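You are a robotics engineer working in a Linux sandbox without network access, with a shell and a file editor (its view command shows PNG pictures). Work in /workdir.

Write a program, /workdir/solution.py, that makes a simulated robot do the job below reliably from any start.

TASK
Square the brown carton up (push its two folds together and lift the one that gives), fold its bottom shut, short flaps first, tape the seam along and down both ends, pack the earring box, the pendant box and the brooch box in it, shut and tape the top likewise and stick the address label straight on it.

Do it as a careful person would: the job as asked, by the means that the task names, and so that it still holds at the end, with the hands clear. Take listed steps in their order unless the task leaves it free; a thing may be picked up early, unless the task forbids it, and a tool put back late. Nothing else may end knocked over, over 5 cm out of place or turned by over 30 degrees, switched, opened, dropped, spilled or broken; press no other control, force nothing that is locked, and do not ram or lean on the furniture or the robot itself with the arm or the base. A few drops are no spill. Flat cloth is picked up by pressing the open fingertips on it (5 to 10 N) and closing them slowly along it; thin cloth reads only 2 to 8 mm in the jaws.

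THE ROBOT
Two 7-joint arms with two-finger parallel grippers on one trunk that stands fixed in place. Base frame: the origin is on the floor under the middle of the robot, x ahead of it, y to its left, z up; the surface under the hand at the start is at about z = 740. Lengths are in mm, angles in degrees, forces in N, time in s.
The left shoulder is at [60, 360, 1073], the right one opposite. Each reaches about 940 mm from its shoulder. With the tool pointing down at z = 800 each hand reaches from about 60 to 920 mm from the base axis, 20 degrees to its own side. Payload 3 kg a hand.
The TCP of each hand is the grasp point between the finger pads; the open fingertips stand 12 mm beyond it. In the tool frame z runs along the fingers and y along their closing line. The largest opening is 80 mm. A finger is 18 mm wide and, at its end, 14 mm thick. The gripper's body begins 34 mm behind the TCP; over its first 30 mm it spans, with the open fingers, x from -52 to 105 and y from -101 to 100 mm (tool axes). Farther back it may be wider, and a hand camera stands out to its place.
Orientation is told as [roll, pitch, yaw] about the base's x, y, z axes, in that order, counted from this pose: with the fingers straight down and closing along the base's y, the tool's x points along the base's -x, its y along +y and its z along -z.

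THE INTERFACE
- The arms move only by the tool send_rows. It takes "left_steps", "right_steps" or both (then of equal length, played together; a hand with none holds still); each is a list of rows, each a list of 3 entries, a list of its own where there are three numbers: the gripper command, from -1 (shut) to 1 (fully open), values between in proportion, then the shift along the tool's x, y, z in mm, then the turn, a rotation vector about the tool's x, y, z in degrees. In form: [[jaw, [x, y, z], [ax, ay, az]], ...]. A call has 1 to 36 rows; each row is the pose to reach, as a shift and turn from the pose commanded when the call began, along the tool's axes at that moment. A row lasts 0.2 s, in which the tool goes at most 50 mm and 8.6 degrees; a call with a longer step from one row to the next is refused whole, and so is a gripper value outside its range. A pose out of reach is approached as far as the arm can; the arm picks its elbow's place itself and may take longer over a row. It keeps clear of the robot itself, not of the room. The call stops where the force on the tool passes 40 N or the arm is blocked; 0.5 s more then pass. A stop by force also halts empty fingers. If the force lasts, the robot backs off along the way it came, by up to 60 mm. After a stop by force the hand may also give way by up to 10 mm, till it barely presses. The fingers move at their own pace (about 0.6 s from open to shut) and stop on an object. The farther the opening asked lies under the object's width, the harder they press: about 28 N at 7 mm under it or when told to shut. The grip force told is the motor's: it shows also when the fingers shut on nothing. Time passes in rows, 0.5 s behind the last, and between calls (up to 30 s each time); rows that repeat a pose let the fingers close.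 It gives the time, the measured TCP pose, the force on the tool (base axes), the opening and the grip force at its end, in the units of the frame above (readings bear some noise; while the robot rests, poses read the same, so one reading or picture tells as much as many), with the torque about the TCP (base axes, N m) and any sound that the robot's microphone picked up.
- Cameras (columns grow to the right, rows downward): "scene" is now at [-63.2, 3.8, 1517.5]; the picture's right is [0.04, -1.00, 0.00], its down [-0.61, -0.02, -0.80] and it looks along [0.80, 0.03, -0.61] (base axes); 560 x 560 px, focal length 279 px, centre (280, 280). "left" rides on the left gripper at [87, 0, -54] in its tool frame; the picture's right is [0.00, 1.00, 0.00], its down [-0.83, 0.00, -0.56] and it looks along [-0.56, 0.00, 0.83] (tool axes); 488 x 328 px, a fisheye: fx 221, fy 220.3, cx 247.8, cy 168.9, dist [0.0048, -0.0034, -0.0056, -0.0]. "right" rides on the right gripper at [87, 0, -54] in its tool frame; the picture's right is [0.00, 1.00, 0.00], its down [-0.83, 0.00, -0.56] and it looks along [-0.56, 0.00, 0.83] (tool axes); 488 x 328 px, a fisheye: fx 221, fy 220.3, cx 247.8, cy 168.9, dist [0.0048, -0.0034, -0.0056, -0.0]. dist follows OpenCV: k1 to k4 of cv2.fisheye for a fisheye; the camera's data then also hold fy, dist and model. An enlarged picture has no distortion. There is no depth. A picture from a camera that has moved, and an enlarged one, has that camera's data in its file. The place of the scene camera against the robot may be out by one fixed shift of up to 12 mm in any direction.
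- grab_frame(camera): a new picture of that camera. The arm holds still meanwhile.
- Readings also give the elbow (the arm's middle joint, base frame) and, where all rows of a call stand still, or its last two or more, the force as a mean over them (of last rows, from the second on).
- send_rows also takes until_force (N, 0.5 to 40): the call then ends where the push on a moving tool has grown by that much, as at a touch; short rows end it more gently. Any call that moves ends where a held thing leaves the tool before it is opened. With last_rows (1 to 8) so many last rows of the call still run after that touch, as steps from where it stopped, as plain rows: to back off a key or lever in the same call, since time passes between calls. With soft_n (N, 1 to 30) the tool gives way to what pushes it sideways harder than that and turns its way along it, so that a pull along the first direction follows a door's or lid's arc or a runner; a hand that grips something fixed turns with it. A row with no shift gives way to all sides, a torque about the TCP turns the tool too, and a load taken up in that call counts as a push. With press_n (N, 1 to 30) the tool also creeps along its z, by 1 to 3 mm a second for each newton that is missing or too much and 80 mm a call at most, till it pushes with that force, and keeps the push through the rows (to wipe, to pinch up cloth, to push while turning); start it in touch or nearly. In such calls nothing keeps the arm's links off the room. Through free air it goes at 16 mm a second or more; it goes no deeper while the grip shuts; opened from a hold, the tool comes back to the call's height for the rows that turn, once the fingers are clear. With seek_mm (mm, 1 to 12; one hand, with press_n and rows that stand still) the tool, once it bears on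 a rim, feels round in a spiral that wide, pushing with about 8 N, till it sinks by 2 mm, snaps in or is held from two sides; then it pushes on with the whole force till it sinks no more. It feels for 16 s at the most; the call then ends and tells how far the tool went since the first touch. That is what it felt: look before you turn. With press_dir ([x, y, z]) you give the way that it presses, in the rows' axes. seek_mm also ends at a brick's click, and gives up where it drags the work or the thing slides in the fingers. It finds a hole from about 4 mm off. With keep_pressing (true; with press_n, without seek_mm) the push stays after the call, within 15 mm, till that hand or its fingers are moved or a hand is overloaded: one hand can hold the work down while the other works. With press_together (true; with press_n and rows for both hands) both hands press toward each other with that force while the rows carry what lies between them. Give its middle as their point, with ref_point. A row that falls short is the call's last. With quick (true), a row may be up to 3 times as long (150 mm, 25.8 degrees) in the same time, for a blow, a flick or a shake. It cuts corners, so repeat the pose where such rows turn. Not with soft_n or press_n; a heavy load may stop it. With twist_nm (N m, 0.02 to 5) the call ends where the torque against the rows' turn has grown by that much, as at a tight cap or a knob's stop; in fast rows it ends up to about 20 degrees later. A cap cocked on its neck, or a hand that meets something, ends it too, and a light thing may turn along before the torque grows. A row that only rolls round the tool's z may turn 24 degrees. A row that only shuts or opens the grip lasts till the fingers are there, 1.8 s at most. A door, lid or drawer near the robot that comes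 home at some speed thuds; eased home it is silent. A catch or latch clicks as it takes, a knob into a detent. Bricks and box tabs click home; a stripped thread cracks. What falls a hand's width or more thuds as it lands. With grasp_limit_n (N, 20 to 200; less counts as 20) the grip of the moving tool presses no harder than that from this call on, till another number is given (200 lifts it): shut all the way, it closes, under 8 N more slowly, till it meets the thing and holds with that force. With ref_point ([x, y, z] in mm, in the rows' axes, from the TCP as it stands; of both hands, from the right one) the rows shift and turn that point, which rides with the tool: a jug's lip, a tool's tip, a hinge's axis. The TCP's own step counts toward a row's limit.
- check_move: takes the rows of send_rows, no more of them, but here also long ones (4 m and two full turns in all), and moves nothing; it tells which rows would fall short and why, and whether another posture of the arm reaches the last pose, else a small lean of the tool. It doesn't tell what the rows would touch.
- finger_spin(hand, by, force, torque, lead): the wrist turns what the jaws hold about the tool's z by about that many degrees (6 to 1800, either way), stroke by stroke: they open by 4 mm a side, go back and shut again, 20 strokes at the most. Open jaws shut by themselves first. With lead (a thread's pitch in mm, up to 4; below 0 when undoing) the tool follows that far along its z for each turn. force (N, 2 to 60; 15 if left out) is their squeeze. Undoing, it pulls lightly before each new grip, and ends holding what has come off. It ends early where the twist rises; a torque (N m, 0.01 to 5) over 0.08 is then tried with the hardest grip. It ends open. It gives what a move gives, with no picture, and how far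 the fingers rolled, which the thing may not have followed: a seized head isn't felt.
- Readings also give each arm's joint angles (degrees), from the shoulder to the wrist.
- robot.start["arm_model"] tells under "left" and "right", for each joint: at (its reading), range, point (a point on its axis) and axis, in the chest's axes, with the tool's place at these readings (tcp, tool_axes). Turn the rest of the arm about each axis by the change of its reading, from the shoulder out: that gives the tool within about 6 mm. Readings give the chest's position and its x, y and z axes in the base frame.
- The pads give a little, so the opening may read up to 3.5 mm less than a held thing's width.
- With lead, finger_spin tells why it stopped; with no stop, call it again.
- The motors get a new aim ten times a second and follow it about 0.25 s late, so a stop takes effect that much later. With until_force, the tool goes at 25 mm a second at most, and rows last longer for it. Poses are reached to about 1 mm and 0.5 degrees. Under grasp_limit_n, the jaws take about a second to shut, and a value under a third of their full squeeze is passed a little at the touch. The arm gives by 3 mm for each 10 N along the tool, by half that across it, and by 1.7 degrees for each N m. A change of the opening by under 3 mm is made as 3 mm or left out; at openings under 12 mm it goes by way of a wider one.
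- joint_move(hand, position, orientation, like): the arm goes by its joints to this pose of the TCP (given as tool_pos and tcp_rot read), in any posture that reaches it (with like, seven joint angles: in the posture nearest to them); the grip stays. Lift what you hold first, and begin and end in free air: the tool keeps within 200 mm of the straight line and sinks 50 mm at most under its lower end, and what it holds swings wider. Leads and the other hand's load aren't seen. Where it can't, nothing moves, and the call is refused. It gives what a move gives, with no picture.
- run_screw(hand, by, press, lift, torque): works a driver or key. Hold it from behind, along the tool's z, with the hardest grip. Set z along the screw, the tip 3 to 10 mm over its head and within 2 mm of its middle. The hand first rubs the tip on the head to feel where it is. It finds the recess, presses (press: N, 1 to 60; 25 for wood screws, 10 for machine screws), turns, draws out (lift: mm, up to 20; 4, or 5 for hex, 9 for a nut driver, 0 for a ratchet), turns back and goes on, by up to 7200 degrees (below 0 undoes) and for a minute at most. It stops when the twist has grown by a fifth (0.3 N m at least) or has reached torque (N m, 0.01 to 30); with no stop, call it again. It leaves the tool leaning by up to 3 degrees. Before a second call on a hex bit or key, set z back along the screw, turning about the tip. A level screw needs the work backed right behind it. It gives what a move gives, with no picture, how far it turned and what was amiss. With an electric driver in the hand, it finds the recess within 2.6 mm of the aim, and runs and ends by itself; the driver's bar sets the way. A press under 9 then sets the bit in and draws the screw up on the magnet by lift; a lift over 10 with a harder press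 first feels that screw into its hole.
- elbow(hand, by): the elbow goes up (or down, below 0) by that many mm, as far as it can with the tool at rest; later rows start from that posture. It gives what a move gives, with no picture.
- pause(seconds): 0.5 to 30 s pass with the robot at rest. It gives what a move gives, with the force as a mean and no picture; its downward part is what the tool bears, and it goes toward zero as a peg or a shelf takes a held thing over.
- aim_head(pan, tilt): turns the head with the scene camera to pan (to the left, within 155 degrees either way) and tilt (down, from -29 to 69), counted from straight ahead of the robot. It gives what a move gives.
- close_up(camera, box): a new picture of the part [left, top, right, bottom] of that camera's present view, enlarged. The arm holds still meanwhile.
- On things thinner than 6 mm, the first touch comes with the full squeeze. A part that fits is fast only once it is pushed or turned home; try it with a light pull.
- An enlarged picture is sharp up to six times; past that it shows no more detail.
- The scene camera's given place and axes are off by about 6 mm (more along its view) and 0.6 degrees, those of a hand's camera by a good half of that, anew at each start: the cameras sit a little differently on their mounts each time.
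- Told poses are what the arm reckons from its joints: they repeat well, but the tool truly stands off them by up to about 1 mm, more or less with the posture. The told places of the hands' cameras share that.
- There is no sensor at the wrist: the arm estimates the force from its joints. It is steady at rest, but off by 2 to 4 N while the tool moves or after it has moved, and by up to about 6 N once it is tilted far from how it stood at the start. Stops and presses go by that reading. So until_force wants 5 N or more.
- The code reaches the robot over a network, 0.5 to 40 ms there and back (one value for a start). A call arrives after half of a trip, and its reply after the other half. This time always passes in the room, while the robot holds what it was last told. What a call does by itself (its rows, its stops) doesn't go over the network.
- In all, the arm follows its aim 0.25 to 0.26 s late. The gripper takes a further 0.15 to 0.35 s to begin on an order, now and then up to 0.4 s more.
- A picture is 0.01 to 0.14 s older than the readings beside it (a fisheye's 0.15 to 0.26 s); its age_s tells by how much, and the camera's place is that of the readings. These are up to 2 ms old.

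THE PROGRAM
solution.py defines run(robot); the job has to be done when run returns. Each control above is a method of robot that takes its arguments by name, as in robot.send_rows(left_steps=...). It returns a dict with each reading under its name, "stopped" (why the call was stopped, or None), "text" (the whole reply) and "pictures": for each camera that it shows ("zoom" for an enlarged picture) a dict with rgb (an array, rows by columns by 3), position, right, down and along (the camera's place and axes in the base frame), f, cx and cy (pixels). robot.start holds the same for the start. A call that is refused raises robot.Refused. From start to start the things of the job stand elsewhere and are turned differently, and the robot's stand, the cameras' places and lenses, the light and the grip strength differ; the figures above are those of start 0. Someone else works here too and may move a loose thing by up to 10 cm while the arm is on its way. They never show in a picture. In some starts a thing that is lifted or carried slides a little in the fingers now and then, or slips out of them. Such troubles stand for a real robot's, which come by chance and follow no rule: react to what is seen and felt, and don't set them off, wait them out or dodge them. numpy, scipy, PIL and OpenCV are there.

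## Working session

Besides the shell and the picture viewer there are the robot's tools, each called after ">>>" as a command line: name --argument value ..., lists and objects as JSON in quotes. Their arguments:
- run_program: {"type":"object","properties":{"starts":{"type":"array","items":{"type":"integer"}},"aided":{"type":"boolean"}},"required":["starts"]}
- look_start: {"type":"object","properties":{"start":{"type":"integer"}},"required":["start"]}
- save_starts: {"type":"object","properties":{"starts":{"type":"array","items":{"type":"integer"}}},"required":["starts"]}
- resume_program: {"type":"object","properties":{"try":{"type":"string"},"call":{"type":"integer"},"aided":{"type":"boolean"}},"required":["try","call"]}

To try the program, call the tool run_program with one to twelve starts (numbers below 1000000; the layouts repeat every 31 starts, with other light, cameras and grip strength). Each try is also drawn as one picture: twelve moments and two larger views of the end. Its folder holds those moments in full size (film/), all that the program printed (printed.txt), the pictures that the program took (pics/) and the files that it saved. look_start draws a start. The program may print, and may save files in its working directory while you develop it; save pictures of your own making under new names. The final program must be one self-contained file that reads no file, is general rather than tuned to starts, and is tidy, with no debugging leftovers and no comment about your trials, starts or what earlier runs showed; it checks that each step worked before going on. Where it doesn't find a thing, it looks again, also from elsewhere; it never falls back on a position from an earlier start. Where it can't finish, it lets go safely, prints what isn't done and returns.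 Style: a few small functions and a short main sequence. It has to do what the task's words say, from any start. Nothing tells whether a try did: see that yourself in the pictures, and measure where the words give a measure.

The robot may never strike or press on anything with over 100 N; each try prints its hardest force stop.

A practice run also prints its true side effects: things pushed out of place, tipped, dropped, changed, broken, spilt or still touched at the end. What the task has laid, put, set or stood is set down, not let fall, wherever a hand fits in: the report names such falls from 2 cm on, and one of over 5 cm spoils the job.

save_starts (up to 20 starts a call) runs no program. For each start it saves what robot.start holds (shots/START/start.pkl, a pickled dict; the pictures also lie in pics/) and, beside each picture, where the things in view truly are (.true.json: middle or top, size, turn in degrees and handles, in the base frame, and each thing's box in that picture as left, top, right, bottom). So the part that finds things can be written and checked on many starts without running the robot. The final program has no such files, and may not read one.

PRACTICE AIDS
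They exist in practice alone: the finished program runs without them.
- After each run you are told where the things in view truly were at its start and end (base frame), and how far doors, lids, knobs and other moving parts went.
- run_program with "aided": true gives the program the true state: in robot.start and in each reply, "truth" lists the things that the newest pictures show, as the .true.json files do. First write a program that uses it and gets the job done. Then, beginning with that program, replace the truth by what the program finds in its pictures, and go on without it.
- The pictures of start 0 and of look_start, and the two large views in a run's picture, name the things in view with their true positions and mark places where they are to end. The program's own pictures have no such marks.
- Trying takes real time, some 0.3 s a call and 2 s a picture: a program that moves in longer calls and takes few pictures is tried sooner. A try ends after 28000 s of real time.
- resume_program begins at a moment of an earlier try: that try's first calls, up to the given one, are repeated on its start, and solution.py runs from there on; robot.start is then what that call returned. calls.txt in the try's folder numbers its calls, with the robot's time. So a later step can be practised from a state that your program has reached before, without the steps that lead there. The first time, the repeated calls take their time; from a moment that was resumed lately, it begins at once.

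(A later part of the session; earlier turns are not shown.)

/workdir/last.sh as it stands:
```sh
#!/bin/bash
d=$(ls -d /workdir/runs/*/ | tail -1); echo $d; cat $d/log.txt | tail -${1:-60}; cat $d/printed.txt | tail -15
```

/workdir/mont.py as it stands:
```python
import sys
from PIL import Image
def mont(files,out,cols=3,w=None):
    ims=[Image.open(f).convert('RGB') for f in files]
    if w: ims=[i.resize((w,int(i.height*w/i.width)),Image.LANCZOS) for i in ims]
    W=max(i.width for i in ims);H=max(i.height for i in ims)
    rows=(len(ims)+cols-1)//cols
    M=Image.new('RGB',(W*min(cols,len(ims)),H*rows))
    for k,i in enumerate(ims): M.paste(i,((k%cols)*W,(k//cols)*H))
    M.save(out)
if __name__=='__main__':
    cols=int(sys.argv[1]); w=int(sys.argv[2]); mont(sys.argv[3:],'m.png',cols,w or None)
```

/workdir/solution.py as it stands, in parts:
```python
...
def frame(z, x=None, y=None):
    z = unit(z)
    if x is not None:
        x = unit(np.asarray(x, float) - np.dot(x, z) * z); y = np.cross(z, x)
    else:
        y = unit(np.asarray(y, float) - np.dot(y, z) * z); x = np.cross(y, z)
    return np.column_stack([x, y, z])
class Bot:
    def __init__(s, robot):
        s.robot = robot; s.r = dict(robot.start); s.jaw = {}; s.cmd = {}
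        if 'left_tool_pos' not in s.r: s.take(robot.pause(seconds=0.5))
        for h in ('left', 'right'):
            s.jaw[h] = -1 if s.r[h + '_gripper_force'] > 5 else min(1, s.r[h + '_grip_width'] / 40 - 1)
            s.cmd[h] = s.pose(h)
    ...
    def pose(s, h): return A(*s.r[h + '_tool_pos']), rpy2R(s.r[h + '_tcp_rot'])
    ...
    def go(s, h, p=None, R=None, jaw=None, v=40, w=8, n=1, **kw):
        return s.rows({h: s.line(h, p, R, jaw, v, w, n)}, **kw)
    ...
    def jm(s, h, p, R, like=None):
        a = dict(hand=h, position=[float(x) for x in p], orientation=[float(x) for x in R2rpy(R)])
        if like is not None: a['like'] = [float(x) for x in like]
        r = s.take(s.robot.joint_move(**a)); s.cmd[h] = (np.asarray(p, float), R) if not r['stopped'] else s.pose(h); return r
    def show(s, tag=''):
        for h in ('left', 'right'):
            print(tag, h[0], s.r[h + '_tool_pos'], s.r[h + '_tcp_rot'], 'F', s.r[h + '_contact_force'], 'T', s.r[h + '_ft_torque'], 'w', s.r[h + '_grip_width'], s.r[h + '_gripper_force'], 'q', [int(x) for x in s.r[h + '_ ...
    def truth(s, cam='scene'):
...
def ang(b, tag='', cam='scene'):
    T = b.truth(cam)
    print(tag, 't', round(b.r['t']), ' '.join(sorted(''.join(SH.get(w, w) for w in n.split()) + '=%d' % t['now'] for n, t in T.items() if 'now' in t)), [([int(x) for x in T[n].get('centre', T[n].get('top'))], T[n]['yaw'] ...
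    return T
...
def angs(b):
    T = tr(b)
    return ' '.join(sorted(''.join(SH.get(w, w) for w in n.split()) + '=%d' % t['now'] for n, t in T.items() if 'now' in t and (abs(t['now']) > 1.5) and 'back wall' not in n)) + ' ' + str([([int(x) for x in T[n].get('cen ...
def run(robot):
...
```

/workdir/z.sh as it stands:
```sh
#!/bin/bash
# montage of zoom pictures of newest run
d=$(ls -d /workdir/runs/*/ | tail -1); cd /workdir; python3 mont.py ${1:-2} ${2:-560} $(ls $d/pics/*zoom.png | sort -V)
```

```bash
cd /workdir && ./last.sh && ./z.sh 3 400
```

```text
/workdir/runs/033_start7/
 l [585.0, 131.5, 1014.7] [0.0, 0.0, 0.0] F [0.9, -0.6, 0.4] T [-0.06, 0.07, -0.01] w 80.0 0.1 q [18, 7, 4, 117, 0, 54, 24]
 r [760.2, -249.9, 929.2] [-0.1, 8.3, -90.0] F [0.4, 0.1, 0.2] T [0.01, -0.09, 0.1] w 80.0 0.0 q [7, 36, 0, 88, 9, 55, 91]
 l [788.9, 35.3, 821.8] [47.9, -0.1, -89.9] F [0.0, 1.1, -0.3] T [-0.33, -0.1, -0.37] w 32.0 0.0 q [30, 55, -11, 79, -81, 10, 15]
 r [759.8, -249.8, 929.5] [0.1, 8.3, -89.9] F [-1.1, 0.8, -0.1] T [0.0, -0.32, 0.03] w 80.0 0.1 q [7, 35, 0, 88, 9, 55, 91]
shut [787.8  34.5 831.9] F [-8.3  3.4 14.7] w 3.5 {'centre': [842.0, 35.0, 823.0], 'yaw': -89.0, 'tilt': 0, 'foot_top_z': [815.0, 831.0]} []
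FAR left [ 0.7 -0.7 11.8] ['left_grip_width: 0.2', 'left_gripper_force: 32.5', 'right_grip_width: 80.0', 'right_gripper_force: 0.1']
(2, 6) [787.8  34.3 839.8] F [4.5 0.  2.6] w 0.2 {'centre': [833.0, 35.0, 838.0], 'yaw': -89.0, 'tilt': 39, 'foot_top_z': [815.0, 862.0]} []
FAR left [-1.7 -0.5  8.4] ['left_grip_width: 0.2', 'left_gripper_force: 32.3', 'right_grip_width: 80.0', 'right_gripper_force: 0.1']
(2, 15) [785.4  34.5 845.4] F [ 0.   0.6 -1.8] w 0.2 {'centre': [838.0, 35.0, 830.0], 'yaw': -89.0, 'tilt': 7, 'foot_top_z': [815.0, 845.0]} []
FAR left [-1.  -0.4  9.4] ['left_grip_width: 0.2', 'left_gripper_force: 31.7', 'right_grip_width: 80.0', 'right_gripper_force: 0.1']
(5, 30) [783.1  34.6 861.4] F [ 1.4 -0.1 -2. ] w 0.2 {'centre': [834.0, 35.0, 838.0], 'yaw': -89.0, 'tilt': 23, 'foot_top_z': [815.0, 861.0]} []
FAR left [-1.9 -0.1  9.2] ['left_grip_width: 0.2', 'left_gripper_force: 31.7', 'right_grip_width: 80.0', 'right_gripper_force: 0.1']
(10, 50) [777.2  34.9 881.2] F [ 2.5  0.1 -1.1] w 0.2 {'centre': [824.0, 35.0, 848.0], 'yaw': -90.0, 'tilt': 36, 'foot_top_z': [815.0, 880.0]} []
FAR left [-2.6 -0.2  8.9] ['left_grip_width: 0.2', 'left_gripper_force: 32.5', 'right_grip_width: 80.0', 'right_gripper_force: 0.1']
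(20, 70) [766.5  34.8 900.9] F [ 0.6  0.4 -2.2] w 0.2 {'centre': [805.0, 35.0, 858.0], 'yaw': -90.0, 'tilt': 49, 'foot_top_z': [816.0, 900.0]} []
FAR left [-2.4 -0.6  8.4] ['left_grip_width: 0.2', 'left_gripper_force: 31.9', 'right_grip_width: 80.0', 'right_gripper_force: 0.0']
(30, 90) [756.7  34.4 920.4] F [ 0.3  0.  -1.6] w 0.2 {'centre': [795.0, 35.0, 877.0], 'yaw': -90.0, 'tilt': 51, 'foot_top_z': [834.0, 920.0]} []
FAR left [-3.2 -0.7  8.2] ['left_grip_width: 0.2', 'left_gripper_force: 32.1', 'right_grip_width: 80.0', 'right_gripper_force: 0.1']
(60, 120) [725.9  34.3 950.2] F [ 1.4 -0.4 -0.7] w 0.2 {'centre': [764.0, 35.0, 907.0], 'yaw': -90.0, 'tilt': 52, 'foot_top_z': [863.0, 950.0]} []
wait [725.8  34.6 950.2] F [ 1.1 -0.2 -0.8] w 0.2 {'centre': [764.0, 35.0, 907.0], 'yaw': -90.0, 'tilt': 52, 'foot_top_z': [864.0, 950.0]} []
```

View /workdir/m.png

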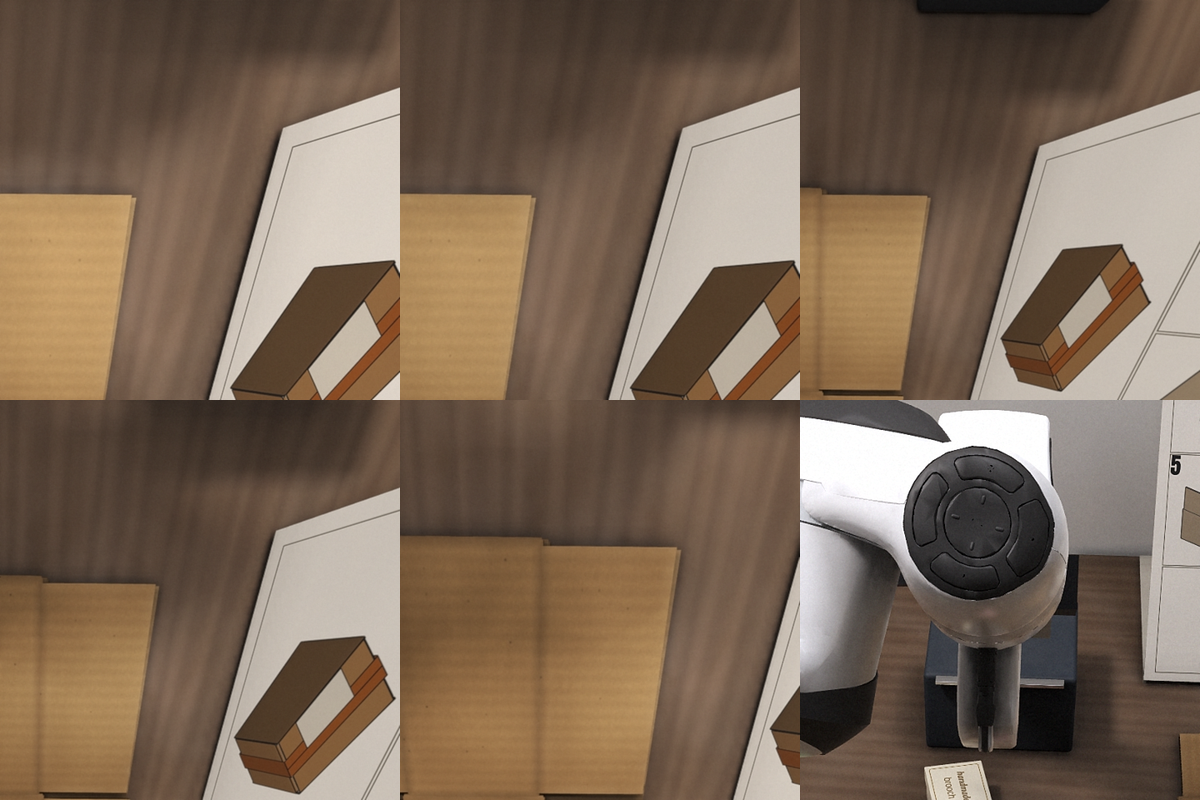

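```bash
cd /workdir && cat runs/033_start7/calls.txt | cut -c1-200 | head -16; ls runs/033_start7 runs/033_start7/film
```

```text
1 0.0 s grab_frame
2 3.1 s send_rows
3 6.4 s send_rows
4 7.7 s send_rows
5 9.1 s send_rows
6 9.1 s grab_frame
7 9.2 s close_up
8 11.3 s send_rows
9 11.3 s grab_frame
10 11.4 s grab_frame
11 11.9 s close_up
12 12.9 s send_rows
13 13.8 s send_rows
14 15.2 s send_rows
15 15.2 s grab_frame
16 15.3 s close_up
runs/033_start7:
calls.txt
film
film.png
log.txt
pics
printed.txt
solution.py

runs/033_start7/film:
00_0s.png
01_6s.png
02_6s.png
03_11s.png
04_11s.png
05_17s.png
06_17s.png
07_22s.png
08_22s.png
09_25s.png
10_25s.png
11_25s.png
```

View /workdir/runs/033_start7/film.png

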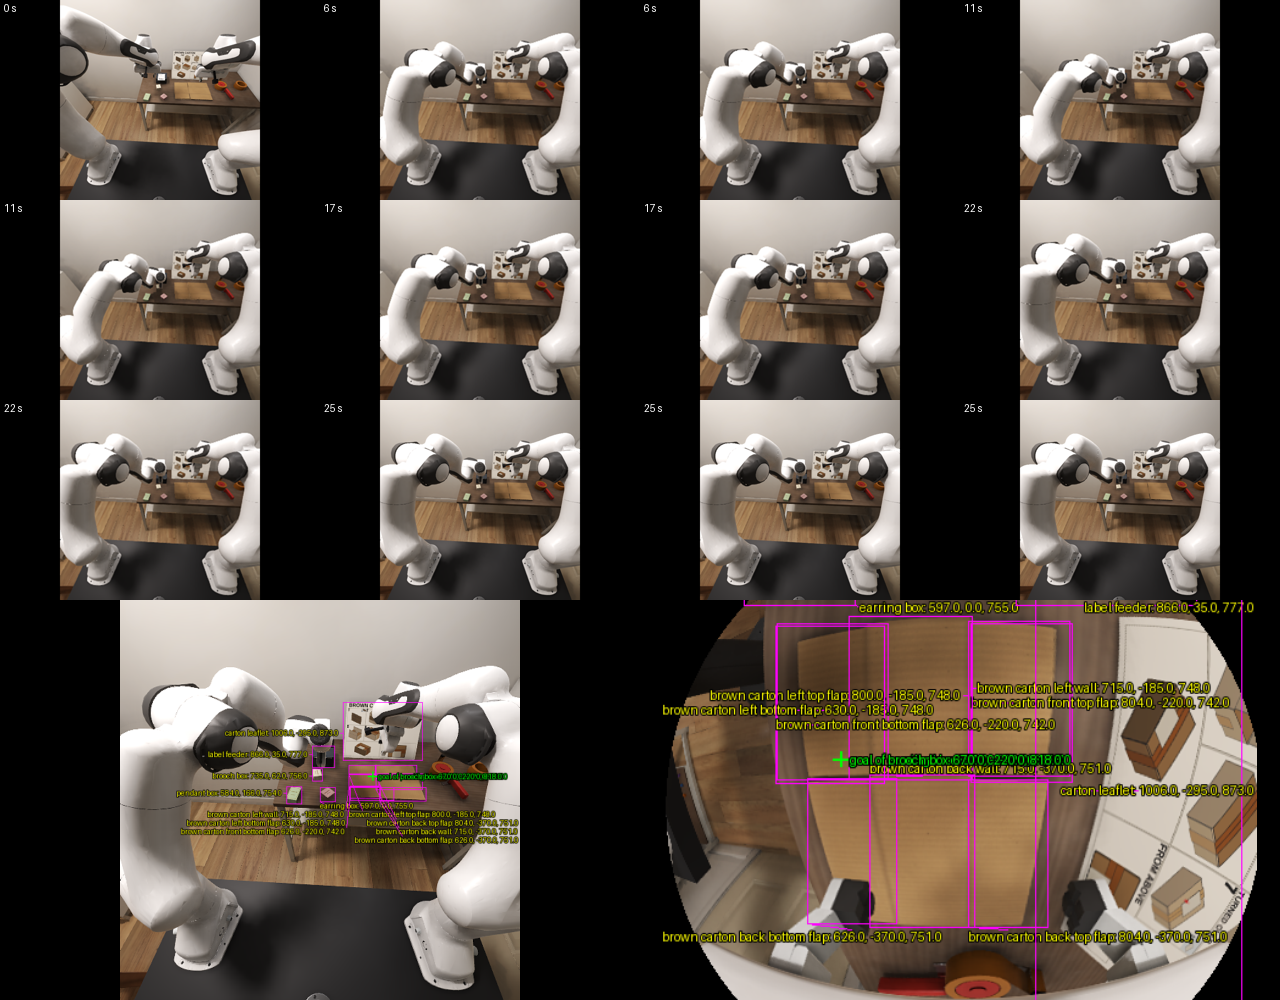

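```bash
cd /workdir
cat > dev/p0_core.py <<'E'
from collections import namedtuple

import cv2
import numpy as np
from scipy.optimize import least_squares
from scipy.spatial.transform import Rotation

LEFT, RIGHT = 'left', 'right'
SIDE = {LEFT: 1, RIGHT: -1}
EX, EY, UP = np.eye(3)
DOWN = np.diag([-1., 1., -1.])      # tool axes at roll, pitch, yaw = 0
TABLE = 740.

# The carton, by its inner faces, on which its creases lie.
CARD, HALF_LENGTH, HALF_WIDTH, HALF_HEIGHT, FLAP = 3.5, 110., 75., 50.7, 76.4
RIM_BOTTOM_UP, RIM_UPRIGHT = 917., 845.     # height of the upper long creases

Pose = namedtuple('Pose', 'p R jaw')        # TCP, tool axes, opening in mm
Place = namedtuple('Place', 'O X Y')        # a point and two level axes


class Failed(Exception):
    """A step did not work and could not be made good."""


# ---------------------------------------------------------------- geometry

def vec(*v):
    return np.array(v, float)


def sin(deg):
    return np.sin(np.radians(deg))


def cos(deg):
    return np.cos(np.radians(deg))


def unit(v):
    return np.asarray(v, float) / np.linalg.norm(v)


def heading(deg):
    return vec(cos(deg), sin(deg), 0)


def bearing(v):
    return np.degrees(np.arctan2(v[1], v[0]))


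def wrap(deg, period=360):
    return (deg + period / 2) % period - period / 2


def turn(axis, deg):
    return Rotation.from_rotvec(unit(axis) * deg, degrees=True).as_matrix()


def place(x, y, yaw, z=TABLE):
    return Place(vec(x, y, z), heading(yaw), heading(yaw + 90))


def axes(fingers, camera):
    """Tool axes with the fingers along one way and the camera on the side of the other."""
    z = unit(fingers)
    x = unit(camera - (camera @ z) * z)
    return np.column_stack([x, np.cross(z, x), z])


def leaning(towards, deg):
    """The way of fingers that point down and by deg towards a level direction."""
    return towards * sin(deg) - UP * cos(deg)


def shifted(pose, by):
    return pose._replace(p=pose.p + by)


def swing_and_twist(hand, R):
    """Lean of the tool and bearing of its camera, counted the way round that the wrist can go."""
    axis = np.cross(-UP, R[:, 2])
    swing = axis / (np.linalg.norm(axis) + 1e-9) * np.degrees(np.arccos(np.clip(-R[2, 2], -1, 1)))
    twist = bearing(Rotation.from_rotvec(-swing, degrees=True).apply(R[:, 0]))
    return np.r_[swing, SIDE[hand] * ((SIDE[hand] * twist + 60) % 360 - 60)]


def between(hand, a, b, k):
    s = swing_and_twist(hand, a.R) * (1 - k) + swing_and_twist(hand, b.R) * k
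    R = Rotation.from_rotvec(s[:3], degrees=True).as_matrix() @ axes(-UP, heading(s[3]))
    return Pose(a.p + (b.p - a.p) * k, R, a.jaw + (b.jaw - a.jaw) * k)


# -------------------------------------------------------------------- arms

class Arms:
    """Moves the hands through poses given in the base frame."""

    def __init__(self, robot):
        self.robot = robot
        self.now = dict(robot.start)
        self.aim = {hand: self.measured(hand, self.width(hand)) for hand in SIDE}
        self.heard = ''

    def measured(self, hand, jaw):
        R = Rotation.from_euler('xyz', self.now[hand + '_tcp_rot'], degrees=True).as_matrix() @ DOWN
        return Pose(vec(*self.now[hand + '_tool_pos']), R, jaw)

    def width(self, hand):
        return self.now[hand + '_grip_width']

    def force(self, hand):
        return vec(*self.now[hand + '_contact_force'])

    def rows(self, hand, poses):
        p0, R0, _ = self.aim[hand]
        return [[float(np.clip(jaw / 40 - 1, -1, 1)), (R0.T @ (p - p0)).tolist(),
                 Rotation.from_matrix(R0.T @ R).as_rotvec(degrees=True).tolist()] for p, R, jaw in poses]

    def sample(self, ways, speed, spin):
        """Cuts the hands' ways into rows that pass their waypoints together."""
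        last, paths = dict(self.aim), {hand: [] for hand in ways}
        for i in range(max(map(len, ways.values()))):
            goal = {hand: way[min(i, len(way) - 1)] for hand, way in ways.items()}
            need = max(max(np.linalg.norm(goal[h].p - last[h].p) / speed,
                           np.linalg.norm(swing_and_twist(h, goal[h].R) - swing_and_twist(h, last[h].R)) / spin,
                           abs(goal[h].jaw - last[h].jaw) / 25) for h in ways)
            n = max(1, int(np.ceil(need - 1e-6)))
            for hand in ways:
                paths[hand] += [between(hand, last[hand], goal[hand], k / n) for k in range(1, n + 1)]
            last = goal
        return paths

    def attempt(self, ways, speed=35, spin=6, **options):
        """Takes each hand through its poses (mm and degrees a row); returns why it stopped, or None."""
        ways = {hand: [way] if isinstance(way, Pose) else list(way) for hand, way in ways.items()}
        paths = self.sample(ways, speed, spin)
        for i in range(0, len(next(iter(paths.values()))), 36):
            part = {hand: path[i:i + 36] for hand, path in paths.items()}
            reply = self.robot.send_rows(**{h + '_steps': self.rows(h, p) for h, p in part.items()}, **options)
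            self.now.update(reply)
            lines = reply['text'].split('\n')
            self.heard += ' '.join(line for line in lines if 'heard' in line)
            stopped = reply['stopped'] or next((line for line in lines if 'out of reach' in line), None)
            for hand, path in part.items():
                self.aim[hand] = self.measured(hand, path[-1].jaw) if stopped else path[-1]
            if stopped:
                return stopped
        return None

    def move(self, ways, speed=35, spin=6, **options):
        stopped = self.attempt(ways, speed, spin, **options)
        if stopped:
            raise Failed('a move was stopped: ' + stopped)

    def shift(self, hand, by, speed=20):
        self.move({hand: shifted(self.aim[hand], by)}, speed)

    def grip(self, hand, jaw):
        """Sets the opening and returns what it reads then."""
        self.aim[hand] = self.aim[hand]._replace(jaw=jaw)
        self.attempt({hand: [self.aim[hand]] * 4})
        return self.width(hand)

    def travel(self, goals, height):
        """Up to a height, across, and down to the goals."""
        def raised(pose):
            return shifted(pose, UP * max(0, height - pose.p[2]))
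        self.move({hand: [raised(self.aim[hand]), raised(goal), goal] for hand, goal in goals.items()})

    def park(self, *hands):
        """Clear of the work and of the head's view of it."""
        self.travel({hand: Pose(vec(520, -90 + SIDE[hand] * 400, 1040), DOWN, 80) for hand in hands or SIDE}, 1000)
E
cat > dev/p2_do.py <<'E'


# ---------------------------------------------------------------- squaring

def drag_flat(arms, flat, goal):
    """Slides the flat carton to the work place under the right fingertips, towards the robot first."""
    def pressing(at, depth):
        return Pose(at.O + at.X * 75 + UP * (24.5 - depth), axes(-UP, at.X), 60)
    start, end = pressing(flat, 5), pressing(goal, 5)
    arms.travel({RIGHT: pressing(flat, -15)}, 900)
    arms.move({RIGHT: start}, 4)
    arms.move({RIGHT: [shifted(start, EX * (end.p - start.p)[0]), end]}, 10, 2)
    arms.shift(RIGHT, UP * 20, 5)


def raise_fold(arms, flat):
    """Pushes the two folds together and lifts the right one, which gives."""
    O, X, Y = flat

    def hands(angle, push):
        lean = np.clip(angle - 20, 0, 42)
        R = axes(leaning(X, lean), X)
        left = O + X * (push - HALF_LENGTH) + UP * (1.5 + lean * .155) - R @ vec(9, 0, 12)
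        right = (O + X * (HALF_LENGTH + 9 - push + 2 * HALF_WIDTH * cos(angle) + CARD * sin(angle))
                 + UP * (14 + 2 * HALF_WIDTH * max(0, sin(angle) - .035)))
        return Pose(left, R, 80), Pose(right, axes(-UP, X), 80)
    left, right = hands(0, -8)
    arms.travel({LEFT: shifted(left, UP * 30), RIGHT: shifted(right, UP * 30)}, 900)
    arms.move({LEFT: left, RIGHT: right}, 10)
    arms.move(both([hands(0, 13)] * 3), 4)
    note(arms, 'pushed')
    arms.move(both(hands(a, np.interp(a, [8, 20, 40, 80], [13, 7, 3, 2])) for a in range(4, 77, 4)), 6)
    note(arms, 'raised')
    arms.move({RIGHT: [hands(a, -1)[1] for a in range(68, 19, -8)]}, 10)
    arms.move({RIGHT: shifted(arms.aim[RIGHT], X * 15 + UP * 10), LEFT: shifted(arms.aim[LEFT], UP * 15 - X * 8)}, 10)
    note(arms, 'let go')


def break_creases(arms, flat, rest):
    """Bends the walls past square, so that they spring back less."""
    O, X, Y = flat

    def stop(angle, push=2):
        lean = np.clip(angle - 22, 20, 52)
        R = axes(leaning(X, lean), X)
        height = 18 * sin(lean) + 2 + np.clip(angle - 70, 0, 20) * .3
        return Pose(O + X * (push - HALF_LENGTH - CARD / sin(angle)) + UP * height - R @ vec(9, 0, 12), R, 80)

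    def straddle(angle, press):
        wall = X * cos(angle) + UP * sin(angle)
        fold = O + X * HALF_LENGTH + UP * CARD + wall * (2 * HALF_WIDTH - press)
        fingers, half = leaning(-X, min(50, 90 - angle / 2)), max(angle, 80) / 2
        return Pose(fold + fingers * ((18 * cos(half) - CARD) / sin(half) - 12), axes(fingers, -Y), 36)
    grip = straddle(rest, 0)
    arms.travel({RIGHT: shifted(grip, X * 20 + UP * 50), LEFT: shifted(stop(rest), UP * 20 - X * 8)}, 0)
    arms.move({RIGHT: [shifted(grip, X * 15), grip], LEFT: stop(rest, 0)}, 10)
    arms.move(both((stop(a), straddle(a, np.interp(a, [60, 80], [0, 3]))) for a in range(30, 81, 10)), 8, 4)
    arms.move({RIGHT: straddle(82, 6)}, 3)
    note(arms, 'anchored')
    arms.shift(LEFT, (UP - X) * 30, 10)
    arms.shift(LEFT, UP * 130 - X * 150, 35)
    arms.move({RIGHT: [straddle(a, np.interp(a, [90, 130], [6, 2])) for a in (90, 100, 110, 120, 135)]}, 8, 4)
    note(arms, 'over')
    arms.move({RIGHT: [straddle(a, -1) for a in range(120, 49, -10)]}, 10, 4)
    arms.shift(RIGHT, (X + UP) * 40, 10)
    note(arms, 'rest')


def both(pairs):
    """Pairs of left and right poses as ways for the two hands."""
    return dict(zip((LEFT, RIGHT), zip(*pairs)))


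def palms(left, right, across):
    """Level hands whose fingertips touch two points from either side; across runs from left to right."""
    towards_robot = np.cross(across, UP)
    return tuple(Pose(point - way * 12, axes(way, towards_robot), 16)
                 for point, way in ((left, across), (right, -across)))


def roll_over(arms, across, middle, lift, goal):
    """Lifts what the hands squeeze, turns its near side up and sets its middle down at goal."""
    held = arms.aim[LEFT], arms.aim[RIGHT]

    def carried(angle, at, gap=0):
        Q = turn(across, -angle)
        return [Pose(at + Q @ (p - middle - R[:, 2] * gap), Q @ R, jaw) for p, R, jaw in held]
    top, over = middle + UP * lift, vec(goal[0], goal[1], middle[2] + lift)
    arms.move(both([carried(0, top)] + [carried(90 * k, top + (over - top) * k) for k in np.arange(1, 19) / 18]), 12)
    note(arms, 'rolled')
    arms.move(both([carried(90, goal + UP * 8)]), 12)
    arms.move(both([carried(90, goal), carried(90, goal, 12)]), 3)
    arms.move(both([carried(90, goal, 40)]), 12)
    note(arms, 'set down')


def stand_up(arms, flat, rest, goal):
    """Squeezes the lying sleeve square and stands it on its top flaps."""
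    O, X, Y = flat

    def squeeze(angle, push):
        wall, out = X * cos(angle) + UP * sin(angle), X * sin(angle) - UP * cos(angle)
        left = O + UP * CARD - X * (HALF_LENGTH - push) + wall * 97 - out * CARD - UP * 21.5
        right = O + UP * CARD + X * (HALF_LENGTH - push) + wall * 143 + out * CARD - UP * 21.5
        return palms(left + UP * 43, right, X)
    left, right = squeeze(rest, -35)
    arms.travel({LEFT: left, RIGHT: right}, 930)
    arms.move(both([squeeze(rest, -5)]), 15)
    arms.move(both([squeeze(rest, 1)] + [squeeze(a, 2) for a in np.linspace(rest, 90, 5)[1:]] + [squeeze(90, 8)]), 4)
    note(arms, 'squeezed')
    roll_over(arms, X, O + UP * (CARD + HALF_WIDTH), 85, vec(*goal, RIM_BOTTOM_UP - HALF_HEIGHT + 1))


def flip(arms, carton):
    """Turns the carton from bottom up to upright, in two quarter turns by its long walls."""
    O, X, Y = carton
    end, wall = HALF_LENGTH + CARD, HALF_WIDTH + CARD
    middle = vec(O[0], O[1], RIM_BOTTOM_UP - HALF_HEIGHT)
    on_end = vec(O[0] + 35, O[1], TABLE + end)
    upright = vec(O[0], O[1], RIM_UPRIGHT - HALF_HEIGHT)
    for start, grip, lift, goal in ((middle, middle, 65, on_end), (on_end, on_end - X * 30 + UP * 10, 40, upright)):
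        def squeeze(push):
            return palms(grip + Y * (wall - push), grip - Y * (wall - push), -Y)
        arms.travel(dict(zip((LEFT, RIGHT), squeeze(-35))), 900)
        arms.move(both([squeeze(-5)]), 15)
        arms.move(both([squeeze(7)]), 3)
        note(arms, 'squeezed')
        roll_over(arms, -Y, start, lift, goal + UP * .5)


# ------------------------------------------------------------------- flaps

def folding(crease, inwards, camera, angle, radius, lean, jaw):
    """The pose in which the outer of two parted fingers holds a flap at an angle from upright."""
    fingers = leaning(inwards, lean)
    closing = inwards * cos(lean) + UP * sin(lean)
    outer = UP * sin(angle) - inwards * cos(angle)
    tip = crease + radius * (inwards * sin(angle) + UP * cos(angle)) + outer * (CARD + 6.75 * abs(closing @ outer))
    return Pose(tip - closing * (jaw / 2 + 6.75) - fingers * 12, axes(fingers, camera), jaw)


def fold_short_flaps(arms, carton, furthest=168):
    """Both at once, far past level, from where they spring back to level. The seam lies across the table."""
    O, X, Y = carton

    def hands(angle):
        return [folding(O + end * HALF_LENGTH - UP * 3.9, -end, -Y, angle, 38, min(45, (190 - angle) * .7), 64)
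                for end in (-X, X)]
    left, right = hands(-25)
    arms.travel({LEFT: shifted(left, UP * 40 - X * 45), RIGHT: shifted(right, UP * 40 + X * 45)}, O[2] + 110)
    arms.move(both([(left, right)]), 20)
    arms.move(both(hands(a) for a in [*range(0, 161, 10), furthest, furthest]), 5, 4)
    note(arms, 'over')
    arms.move(both(hands(a) for a in range(150, 69, -20)), 6, 4)
    arms.move({LEFT: shifted(arms.aim[LEFT], UP * 80 - X * 50), RIGHT: shifted(arms.aim[RIGHT], UP * 80 + X * 50)})
    note(arms, 'rest')


def spread_long_flaps(arms, carton):
    """Bends both long flaps outwards, to let a hand in. The seam points ahead."""
    O, X, Y = carton

    def hands(angle):
        return [folding(O + side * (HALF_WIDTH + CARD), side, -X, angle, 56, -30, 40) for side in (Y, -Y)]
    left, right = hands(-12)
    arms.travel({LEFT: shifted(left, UP * 45), RIGHT: shifted(right, UP * 45)}, O[2] + 130)
    arms.move(both([(left, right)]), 12)
    arms.move(both(hands(a) for a in range(0, 121, 12)), 6)
    note(arms, 'spread')
    arms.move(both(hands(a) for a in range(100, 19, -20)), 10)
    arms.move({hand: shifted(arms.aim[hand], UP * 40) for hand in SIDE})
    note(arms, 'rest')


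def fold_long_flaps(arms, carton, spread):
    """Both at once, to level; they spring back half way. The seam points ahead."""
    O, X, Y = carton

    def hands(angle):
        return [folding(O + side * HALF_WIDTH + X * 15, -side, -X, angle, 45, 48, 70) for side in (Y, -Y)]
    left, right = hands(-spread - 22)
    arms.travel({LEFT: shifted(left, (UP + Y) * 45), RIGHT: shifted(right, (UP - Y) * 45)}, O[2] + 110)
    arms.move(both([(left, right)]), 15)
    arms.move(both(hands(a) for a in [*np.arange(-spread, 91, 10), 98]), 6)
    note(arms, 'shut')
    arms.move(both(hands(a) for a in (75, 55, 35)), 10)
    arms.move({LEFT: shifted(arms.aim[LEFT], (UP + Y) * 45), RIGHT: shifted(arms.aim[RIGHT], (UP - Y) * 45)})
    note(arms, 'rest')


def swivel(arms, carton, outwards, reach, spread, goal, by):
    """Pinches the flap on one side with the right hand and slides the carton round to goal."""
    along = outwards * sin(spread) + UP * cos(spread)
    inner = UP * sin(spread) - outwards * cos(spread)
    pinch = Pose(carton.O + outwards * reach + along * 66 - inner * CARD / 2,
                 axes(-along, np.cross(outwards, UP)), 44)
    arms.travel({RIGHT: shifted(pinch, along * 45)}, carton.O[2] + 120)
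    arms.move({RIGHT: pinch}, 12)
    if not 1 < arms.grip(RIGHT, 0) < 6:
        raise Failed('the flap is not between the fingers')
    way = []
    for k in np.arange(1, 25) / 24:
        Q, middle = turn(UP, by * k), carton.O + (vec(*goal, carton.O[2]) - carton.O) * k
        way.append(Pose(middle + Q @ (pinch.p - carton.O) + UP * min(1, 12 * (1 - k)), Q @ pinch.R, 0))
    arms.move({RIGHT: way}, 10)
    note(arms, 'turned')
    arms.grip(RIGHT, 30)
    arms.shift(RIGHT, Q @ along * 45)


# ------------------------------------------------------------------ taping

def take_gun(arms):
    """Takes the tape gun by its handle and returns the pose at which it lay."""
    arms.travel({RIGHT: Pose(vec(680, -550, 1020), DOWN, 52)}, 1020)
    grip = see_gun(arms)
    arms.move({RIGHT: Pose(vec(*grip.p[:2], 1000) - grip.R[:, 0] * 20, grip.R, 52)})
    grip = see_gun(arms)
    arms.move({RIGHT: shifted(grip, UP * 70)})
    arms.move({RIGHT: grip}, 15)
    if not 18 < arms.grip(RIGHT, 0) < 26:
        raise Failed('the tape gun is not between the fingers')
    arms.shift(RIGHT, UP * 30, 8)
    arms.move({RIGHT: Pose(vec(620, grip.p[1], 1000), DOWN, 0)}, 25)
    return grip._replace(jaw=0)


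def put_gun_back(arms, home):
    arms.move({RIGHT: [Pose(vec(620, home.p[1], 1000), DOWN, 0), shifted(home, UP * 40)]}, 25)
    arms.move({RIGHT: shifted(home, UP * .5)}, 5)
    note(arms, 'gun down')
    arms.grip(RIGHT, 52)
    arms.shift(RIGHT, UP * 70)


def gun_at(carton, x, z, tilt, y=0):
    """The right hand's pose with the gun's roller x along the seam and z over the shut flaps."""
    O, X, Y = carton
    handle = UP * cos(tilt) - X * sin(tilt)
    return Pose(O + X * x + Y * y + UP * (z + 2) + handle * 182 + np.cross(Y, handle) * 36, axes(Y, handle), 0)


def tape_seam(arms, carton):
    """Up the far end, along the seam and down the near end, while the left hand holds the flaps down."""
    O, X, Y = carton

    def gun(*at):
        return gun_at(carton, *at)

    def on_flaps(angle, press=0):
        return Pose(O - X * 80 + UP * (12 + CARD + 55 * cos(angle) - press), axes(-UP, -X),
                    2 * (HALF_WIDTH - 55 * sin(angle)) - 4)
    arms.travel({LEFT: on_flaps(45, -25)}, O[2] + 100)
    arms.move({LEFT: [on_flaps(a) for a in range(45, 91, 9)] + [on_flaps(90, 10)]}, 5)
    note(arms, 'held')
    arms.move({RIGHT: [gun(60, 0, 0, -200), gun(150, -20, -10, -150), gun(145, -50, -15)]}, 25)
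    arms.move({RIGHT: gun(114, -50, -15)}, 4)
    note(arms, 'far end')
    corner = [gun(113.5 + 2.5 * (1 - a / 90) * cos(a), (2.5 + a / 14) * sin(a), a / 5 - 15) for a in (20, 45, 70, 90)]
    arms.move({RIGHT: [gun(116, -40, -15), gun(116, 0, -15)] + corner + [gun(40, 9, 3)]}, 4, 3)
    note(arms, 'on top')
    arms.shift(LEFT, UP * 30, 6)
    arms.shift(LEFT, Y * 170 + UP * 20, 35)
    arms.move({RIGHT: [gun(10, 9, 15), gun(-100, 9, 15), gun(-105, 8, 45)]}, 6, 5)
    note(arms, 'along')
    R = axes(leaning(-Y, 30), Y)
    hold = Pose(O + X * 30 + Y * 45 + UP * 2 - R @ vec(-9, 0, 12), R, 80)
    arms.move({LEFT: [shifted(hold, UP * 50), shifted(hold, UP * 8)]}, 20)
    arms.move({LEFT: shifted(hold, -UP * 6)}, 4)
    arms.move({RIGHT: [gun(-112, 9, 50), gun(-120, 8, 55), gun(-126, 2, 60), gun(-128, -6, 62), gun(-127, -14, 62),
                       gun(-121, -14, 62), gun(-121, -60, 62)]}, 4, 3)
    note(arms, 'near end')
    arms.move({RIGHT: gun(-122, -60, 40)}, 4, 3)
    note(arms, 'cut')
    arms.move({RIGHT: gun(-160, -60, 40)}, 4)
    arms.move({RIGHT: gun(-160, -40, 30, -150), LEFT: shifted(hold, UP * 50)}, 15)
E
cat > dev/aid.py <<'E'


# ------------------------------------------------------------ dev only
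import json, pickle
_LOG = open('log.txt', 'a')
def log(*a):
    _LOG.write(' '.join(str(x) for x in a) + '\n'); _LOG.flush()
np.set_printoptions(precision=1, suppress=True)
_SH = {'bottom': 'b', 'top': 't', 'left': 'L', 'right': 'R', 'front': 'F', 'back': 'B', 'flap': '', 'wall': 'w', 'brown': '', 'carton': ''}
def truth(r):
    T = r.get('truth', []); T = T['things'] if isinstance(T, dict) else T
    return {t['name']: t for t in T}
class Counted:
    def __init__(s, robot): s._r = robot; s.n = 0; s.start = robot.start; s.Refused = robot.Refused; s.last = robot.start
    def __getattr__(s, name):
        f = getattr(s._r, name)
        def g(**k):
            r = f(**k); s.n += 1
            if 'truth' in r: s.last = r
            return r
        return g
def note(arms, tag, boxes=False):
    import inspect
    T = truth(arms.robot.last)
    a = ' '.join(sorted(''.join(_SH.get(w, w) for w in n.split()) + '=%d' % t['now'] for n, t in T.items() if 'now' in t and abs(t['now']) > 1.5 and 'back wall' not in n and 'right wall' not in n))
    c = [([int(x) for x in t['centre']], int(t['yaw']), t.get('tilt')) for n, t in T.items() if n == 'brown carton' or (boxes and ('box' in n or 'address' in n))]
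    log('#%d' % arms.robot.n, inspect.stack()[1].function, tag, *[f"{h[0]}F{arms.force(h).round().astype(int)}" for h in SIDE], a, c, arms.heard.replace('heard: ', '')[-40:])
def joints(arms):
    log('   q', *[[int(x) for x in arms.now[h + '_joint angles']] for h in SIDE], *[arms.now[h + '_tool_pos'] for h in SIDE])
def project0(pic, P):
    d = np.asarray(P, float) - pic['position']
    x, y, z = d @ np.asarray(pic['right']), d @ np.asarray(pic['down']), d @ np.asarray(pic['along'])
    if pic.get('model') == 'fisheye':
        r = np.hypot(x, y) + 1e-9; t = np.arctan2(r, z); k = pic['dist']
        td = t * (1 + k[0] * t**2 + k[1] * t**4 + k[2] * t**6 + k[3] * t**8)
        return np.stack([pic['cx'] + pic['f'] * td * x / r, pic['cy'] + pic['fy'] * td * y / r], -1)
    return np.stack([pic['cx'] + pic['f'] * x / z, pic['cy'] + pic.get('fy', pic['f']) * y / z], -1)
def zoom(arms, cam, P, half):
    pic = arms.robot.grab_frame(camera=cam)['pictures'][cam]
    u, v = project0(pic, P); H, W = pic['rgb'].shape[:2]; hx, hy = half, half * H / W
    u = min(max(u, hx), W - hx); v = min(max(v, hy), H - hy)
    return arms.robot.close_up(camera=cam, box=[int(u - hx), int(v - hy), int(u + hx), int(v + hy)])['pictures']['zoom']
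def look_pose(target, dirn, dist, side):
    R = axes(dirn, side) @ turn(EY, 34.3)
    return Pose(np.asarray(target, float) - unit(dirn) * dist - R @ vec(87, 0, -54), R, 80)
E
cat > dev/stub.py <<'E'
def things(arms):
    return truth(arms.robot.grab_frame(camera='scene'))
def see_flat(arms):
    T = things(arms); t = T['brown carton inside']; Y = heading(t['yaw'] + 90)
    c = T['brown carton']['centre'] if 'brown carton' in T else vec(*t['top']) + Y * 45
    return place(c[0], c[1], t['yaw'])
def see_lying(arms, guess):
    T = things(arms)
    return see_flat(arms), T['brown carton left wall']['now'] if 'brown carton left wall' in T else guess
def see_standing(arms, guess):
    zoom(arms, 'scene', guess.O - UP * 40, 70); T = truth(arms.robot.last)
    t = T['brown carton inside']; yaw = bearing(guess.X) + wrap(t['yaw'] - bearing(guess.X), 180)
    c = vec(*t['top']); log('   carton', c, t['yaw'], 'guess', guess.O)
    return place(c[0], c[1], yaw, guess.O[2])
def topview(pic, z, x0, x1, y0, y1, s=1.0):
    x, y = np.meshgrid(np.arange(x0, x1, 1 / s), np.arange(y0, y1, 1 / s), indexing='ij')
    m = (project0(pic, np.stack([x, y, np.full_like(x, z)], -1)) - 0.5).astype(np.float32)
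    return cv2.remap(pic['rgb'], m[..., 0], m[..., 1], cv2.INTER_LINEAR).astype(float)
def blobs(mask, x0, y0, s=1.0, least=50):
    n, lab = cv2.connectedComponents(mask.astype(np.uint8))
    out = [np.argwhere(lab == k) / s + [x0, y0] for k in range(1, n)]
    return sorted([p for p in out if len(p) / s / s > least], key=lambda p: -len(p))
def see_gun(arms):
    pic = arms.robot.grab_frame(camera='right')['pictures']['right']; out = {}
    for key, z in (('handle', 785), ('hub', 798)):
        im = topview(pic, z, 480, 1020, -800, -330)
        red = (im[..., 0] > 2.3 * im[..., 1]) & (im[..., 0] > 2.0 * im[..., 2]) & (im[..., 0] > 50)
        red = cv2.morphologyEx(red.astype(np.uint8), cv2.MORPH_OPEN, np.ones((5, 5), np.uint8))
        for p in blobs(red, 480, -800, least=600):
            c = p.mean(0); w, v = np.linalg.eigh(np.cov(p.T))
            if (w[1] > 5 * w[0]) == (key == 'handle') and key not in out: out[key] = (vec(*c, 0), vec(*v[:, 1] * np.sign(v[0, 1]), 0))
    c, u = out['handle']
    return Pose(c + u * ((out['hub'][0] - c) @ u - 77) + UP * 769, axes(-UP, -u), 52)
E
cat > dev/m1.py <<'E'
def run(robot):
    arms = Arms(Counted(robot)); y = -180
    try:
        arms.park(); flat = see_flat(arms)
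        drag_flat(arms, flat, place(620, y, -90)); arms.park(); flat = see_flat(arms); note(arms, 'dragged')
        raise_fold(arms, flat); flat, rest = see_lying(arms, 25)
        break_creases(arms, flat, rest); flat, rest = see_lying(arms, 61)
        stand_up(arms, flat, rest, (640, y)); joints(arms); arms.park()
        c = see_standing(arms, place(640, y, -90, RIM_BOTTOM_UP)); note(arms, 'stands')
        fold_short_flaps(arms, c); arms.park(); c = see_standing(arms, c)
        swivel(arms, c, -c.Y, HALF_WIDTH, 0, (635, y), -bearing(c.X)); arms.park()
        c = see_standing(arms, place(635, y, 0, RIM_BOTTOM_UP)); note(arms, 'swivelled')
        fold_long_flaps(arms, c, 0); arms.park()
        home = take_gun(arms); c = see_standing(arms, c); note(arms, 'gun')
        tape_seam(arms, c); put_gun_back(arms, home); arms.park(); c = see_standing(arms, c); note(arms, 'taped')
        flip(arms, c); arms.park(); c = see_standing(arms, place(635, y, 0, RIM_UPRIGHT)); note(arms, 'flipped')
        spread_long_flaps(arms, c); arms.park(); c = see_standing(arms, c)
        swivel(arms, c, -c.X, HALF_LENGTH, 0, (595, -95), -90 - bearing(c.X)); arms.park()
        c = see_standing(arms, place(595, -95, -90, RIM_UPRIGHT)); note(arms, 'ready')
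    except Failed as e:
        note(arms, 'FAILED ' + str(e)); joints(arms); zoom(arms, 'scene', vec(640, y, 860), 90)
E
cat > mp.sh <<'E'
#!/bin/bash
cd /workdir/dev; cat p0_core.py p2_do.py aid.py stub.py "$@" > /workdir/solution.py
E
chmod +x mp.sh; ./mp.sh m1.py; python3 -c "import solution"
```

```text
(no output)
```

>>> run_program --starts '[21]' --aided true

```text
start 21: the program ran to its end; ended at 73 s after 31 calls; force stops 1, the hardest at 40 N; side effects: none; picture: runs/034_start21/film.png
truly, at the start (base frame, mm): brown carton middle [643.0, -160.0, 742.0], turned -92.0 degrees; earring box middle [590.0, 136.0, 755.0], turned 4.0 degrees; brown carton inside top [598.0, -158.0, 818.0], turned -92.0 degrees; pendant box middle [768.0, 72.0, 754.0], turned -57.0 degrees; brooch box middle [768.0, 191.0, 756.0], turned -169.0 degrees; address label middle [873.0, 54.0, 815.0], turned -94.0 degrees; brown carton back bottom flap middle [548.0, -306.0, 751.0], turned to 0.0 degrees (shut 90.0, open 0.0); brown carton back wall middle [637.0, -310.0, 751.0], turned to 178.0 degrees (shut 90.0, open 0.0); brown carton front bottom flap middle [554.0, -156.0, 742.0], turned to 0.0 degrees (shut 90.0, open 0.0); brown carton left bottom flap middle [559.0, -121.0, 748.0], turned to 0.0 degrees (shut 90.0, open 0.0); brown carton left wall middle [644.0, -125.0, 748.0], turned to 2.0 degrees (shut 90.0, open 0.0); brown carton back top flap middle [725.0, -313.0, 751.0], turned to 0.0 degrees (shut 90.0, open 0.0); brown carton front top flap middle [731.0, -164.0, 742.0], turned to 0.0 degrees (shut 90.0, open 0.0); brown carton left top flap middle [729.0, -128.0, 748.0], turned to 0.0 degrees (shut 90.0, open 0.0); label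 feeder middle [899.0, 52.0, 777.0], turned -94.0 degrees
truly, at the end (base frame, mm): brown carton middle [621.0, -178.0, 742.0], turned -90.0 degrees; earring box middle [590.0, 136.0, 755.0], turned 4.0 degrees; brown carton inside top [576.0, -178.0, 818.0], turned -90.0 degrees; pendant box middle [768.0, 72.0, 754.0], turned -57.0 degrees; brooch box middle [768.0, 191.0, 756.0], turned -169.0 degrees; address label middle [873.0, 54.0, 815.0], turned -94.0 degrees; brown carton left wall middle [621.0, -116.0, 802.0], turned to 49.5 degrees (shut 90.0, open 0.0); brown carton right wall middle [621.0, -338.0, 800.0], turned to 49.5 degrees (shut 90.0, open 0.0); brown carton left bottom flap middle [536.0, -116.0, 802.0], turned to 0.1 degrees (shut 90.0, open 0.0); brown carton left top flap middle [706.0, -115.0, 802.0], turned to 0.0 degrees (shut 90.0, open 0.0); brown carton right bottom flap middle [536.0, -339.0, 799.0], turned to -0.0 degrees (shut 90.0, open 0.0); brown carton right top flap middle [706.0, -338.0, 799.0], turned to -0.0 degrees (shut 90.0, open 0.0); brown carton back wall middle [621.0, -276.0, 860.0], turned to 130.5 degrees (shut 90.0, open 0.0); brown carton front bottom flap middle [532.0, -179.0, 742.0], turned to 0.1 degrees (shut 90.0, open 0.0); brown carton front top flap middle [710.0, -178.0, 742.0], turned to 0.2 degrees (shut 90.0, open 0.0); brown carton back bottom flap middle [532.0, -276.0, 860.0], turned to 0.0 degrees (shut 90.0, open 0.0)
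truly, parts that move: brown carton back bottom flap turns from 90 (shut) to 0 (open) degrees: 0 at the start, 0 to 0 on the way, 0 at the end; brown carton back wall turns from 90 (shut) to 0 (open) degrees: 178 at the start, 45 to 178 on the way, 130.5 at the end; brown carton front bottom flap turns from 90 (shut) to 0 (open) degrees: 0 at the start, 0 to 0.1 on the way, 0.1 at the end; brown carton left bottom flap turns from 90 (shut) to 0 (open) degrees: 0 at the start, 0 to 0.1 on the way, 0.1 at the end; brown carton left wall turns from 90 (shut) to 0 (open) degrees: 2 at the start, 2 to 135 on the way, 49.5 at the end; brown carton back top flap turns from 90 (shut) to 0 (open) degrees: 0 at the start, 0 to 0 on the way, 0 at the end; brown carton front top flap turns from 90 (shut) to 0 (open) degrees: 0 at the start, 0 to 0.2 on the way, 0.2 at the end; brown carton left top flap turns from 90 (shut) to 0 (open) degrees: 0 at the start, 0 to 0 on the way, 0 at the end
```

```bash
cd /workdir && ./last.sh
```

```text
/workdir/runs/034_start21/
#8 run dragged lF[-1  0 -1] rF[-1  0  1]  [([621, -178, 742], -90, 0)] 
#11 raise_fold pushed lF[-4 28  6] rF[  1 -26   1] Lw=2 [([623, -178, 742], -91, 0)] 
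#13 raise_fold raised lF[-2  7  7] rF[ 1 -5  2] Lw=78 [([622, -178, 747], -91, 3)] 
#15 raise_fold let go lF[ 0  0 -1] rF[0 1 0] Lw=24 [([622, -179, 742], -90, 0)] 
#21 break_creases anchored lF[-1  6  0] rF[-3 -7 20] Lw=79 [([622, -175, 742], -90, 0)] 
#24 break_creases over lF[ 0  0 -1] rF[ 1 -4  5] Lw=135 [([621, -180, 742], -90, 0)] 
#26 break_creases rest lF[ 0  1 -1] rF[0 0 1] Lw=49 [([621, -178, 742], -90, 0)] 
#29 run FAILED a move was stopped: stopped in row 21 (right hand): the force on the tool passed its limit at 40 N (the readings are from after the stop); the commanded pose is now the measured one lF[ 1  1 -3] rF[ 1 -1  0] Lw=49 [([621, -178, 742], -90, 0)] 
   q [-2, 57, 33, 97, 91, 58, -64] [-36, 54, 9, 93, 59, 99, -57] [620.3, -81.7, 851.1] [620.7, -431.4, 840.8]
```

```bash
cd /workdir && python3 - <<'E'
import re
s=open('dev/p2_do.py').read()
s=s.replace("""    arms.move({RIGHT: [straddle(a, -1) for a in range(120, 49, -10)]}, 10, 4)
    arms.shift(RIGHT, (X + UP) * 40, 10)
""","""    arms.move({RIGHT: [straddle(a, -2) for a in range(125, 74, -10)]}, 10, 4)
    note(arms, 'back')
    arms.shift(RIGHT, (X + UP * .7) * 45, 10)
""")
open('dev/p2_do.py','w').write(s)
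E
./mp.sh m1.py
```

```text
(no output)
```

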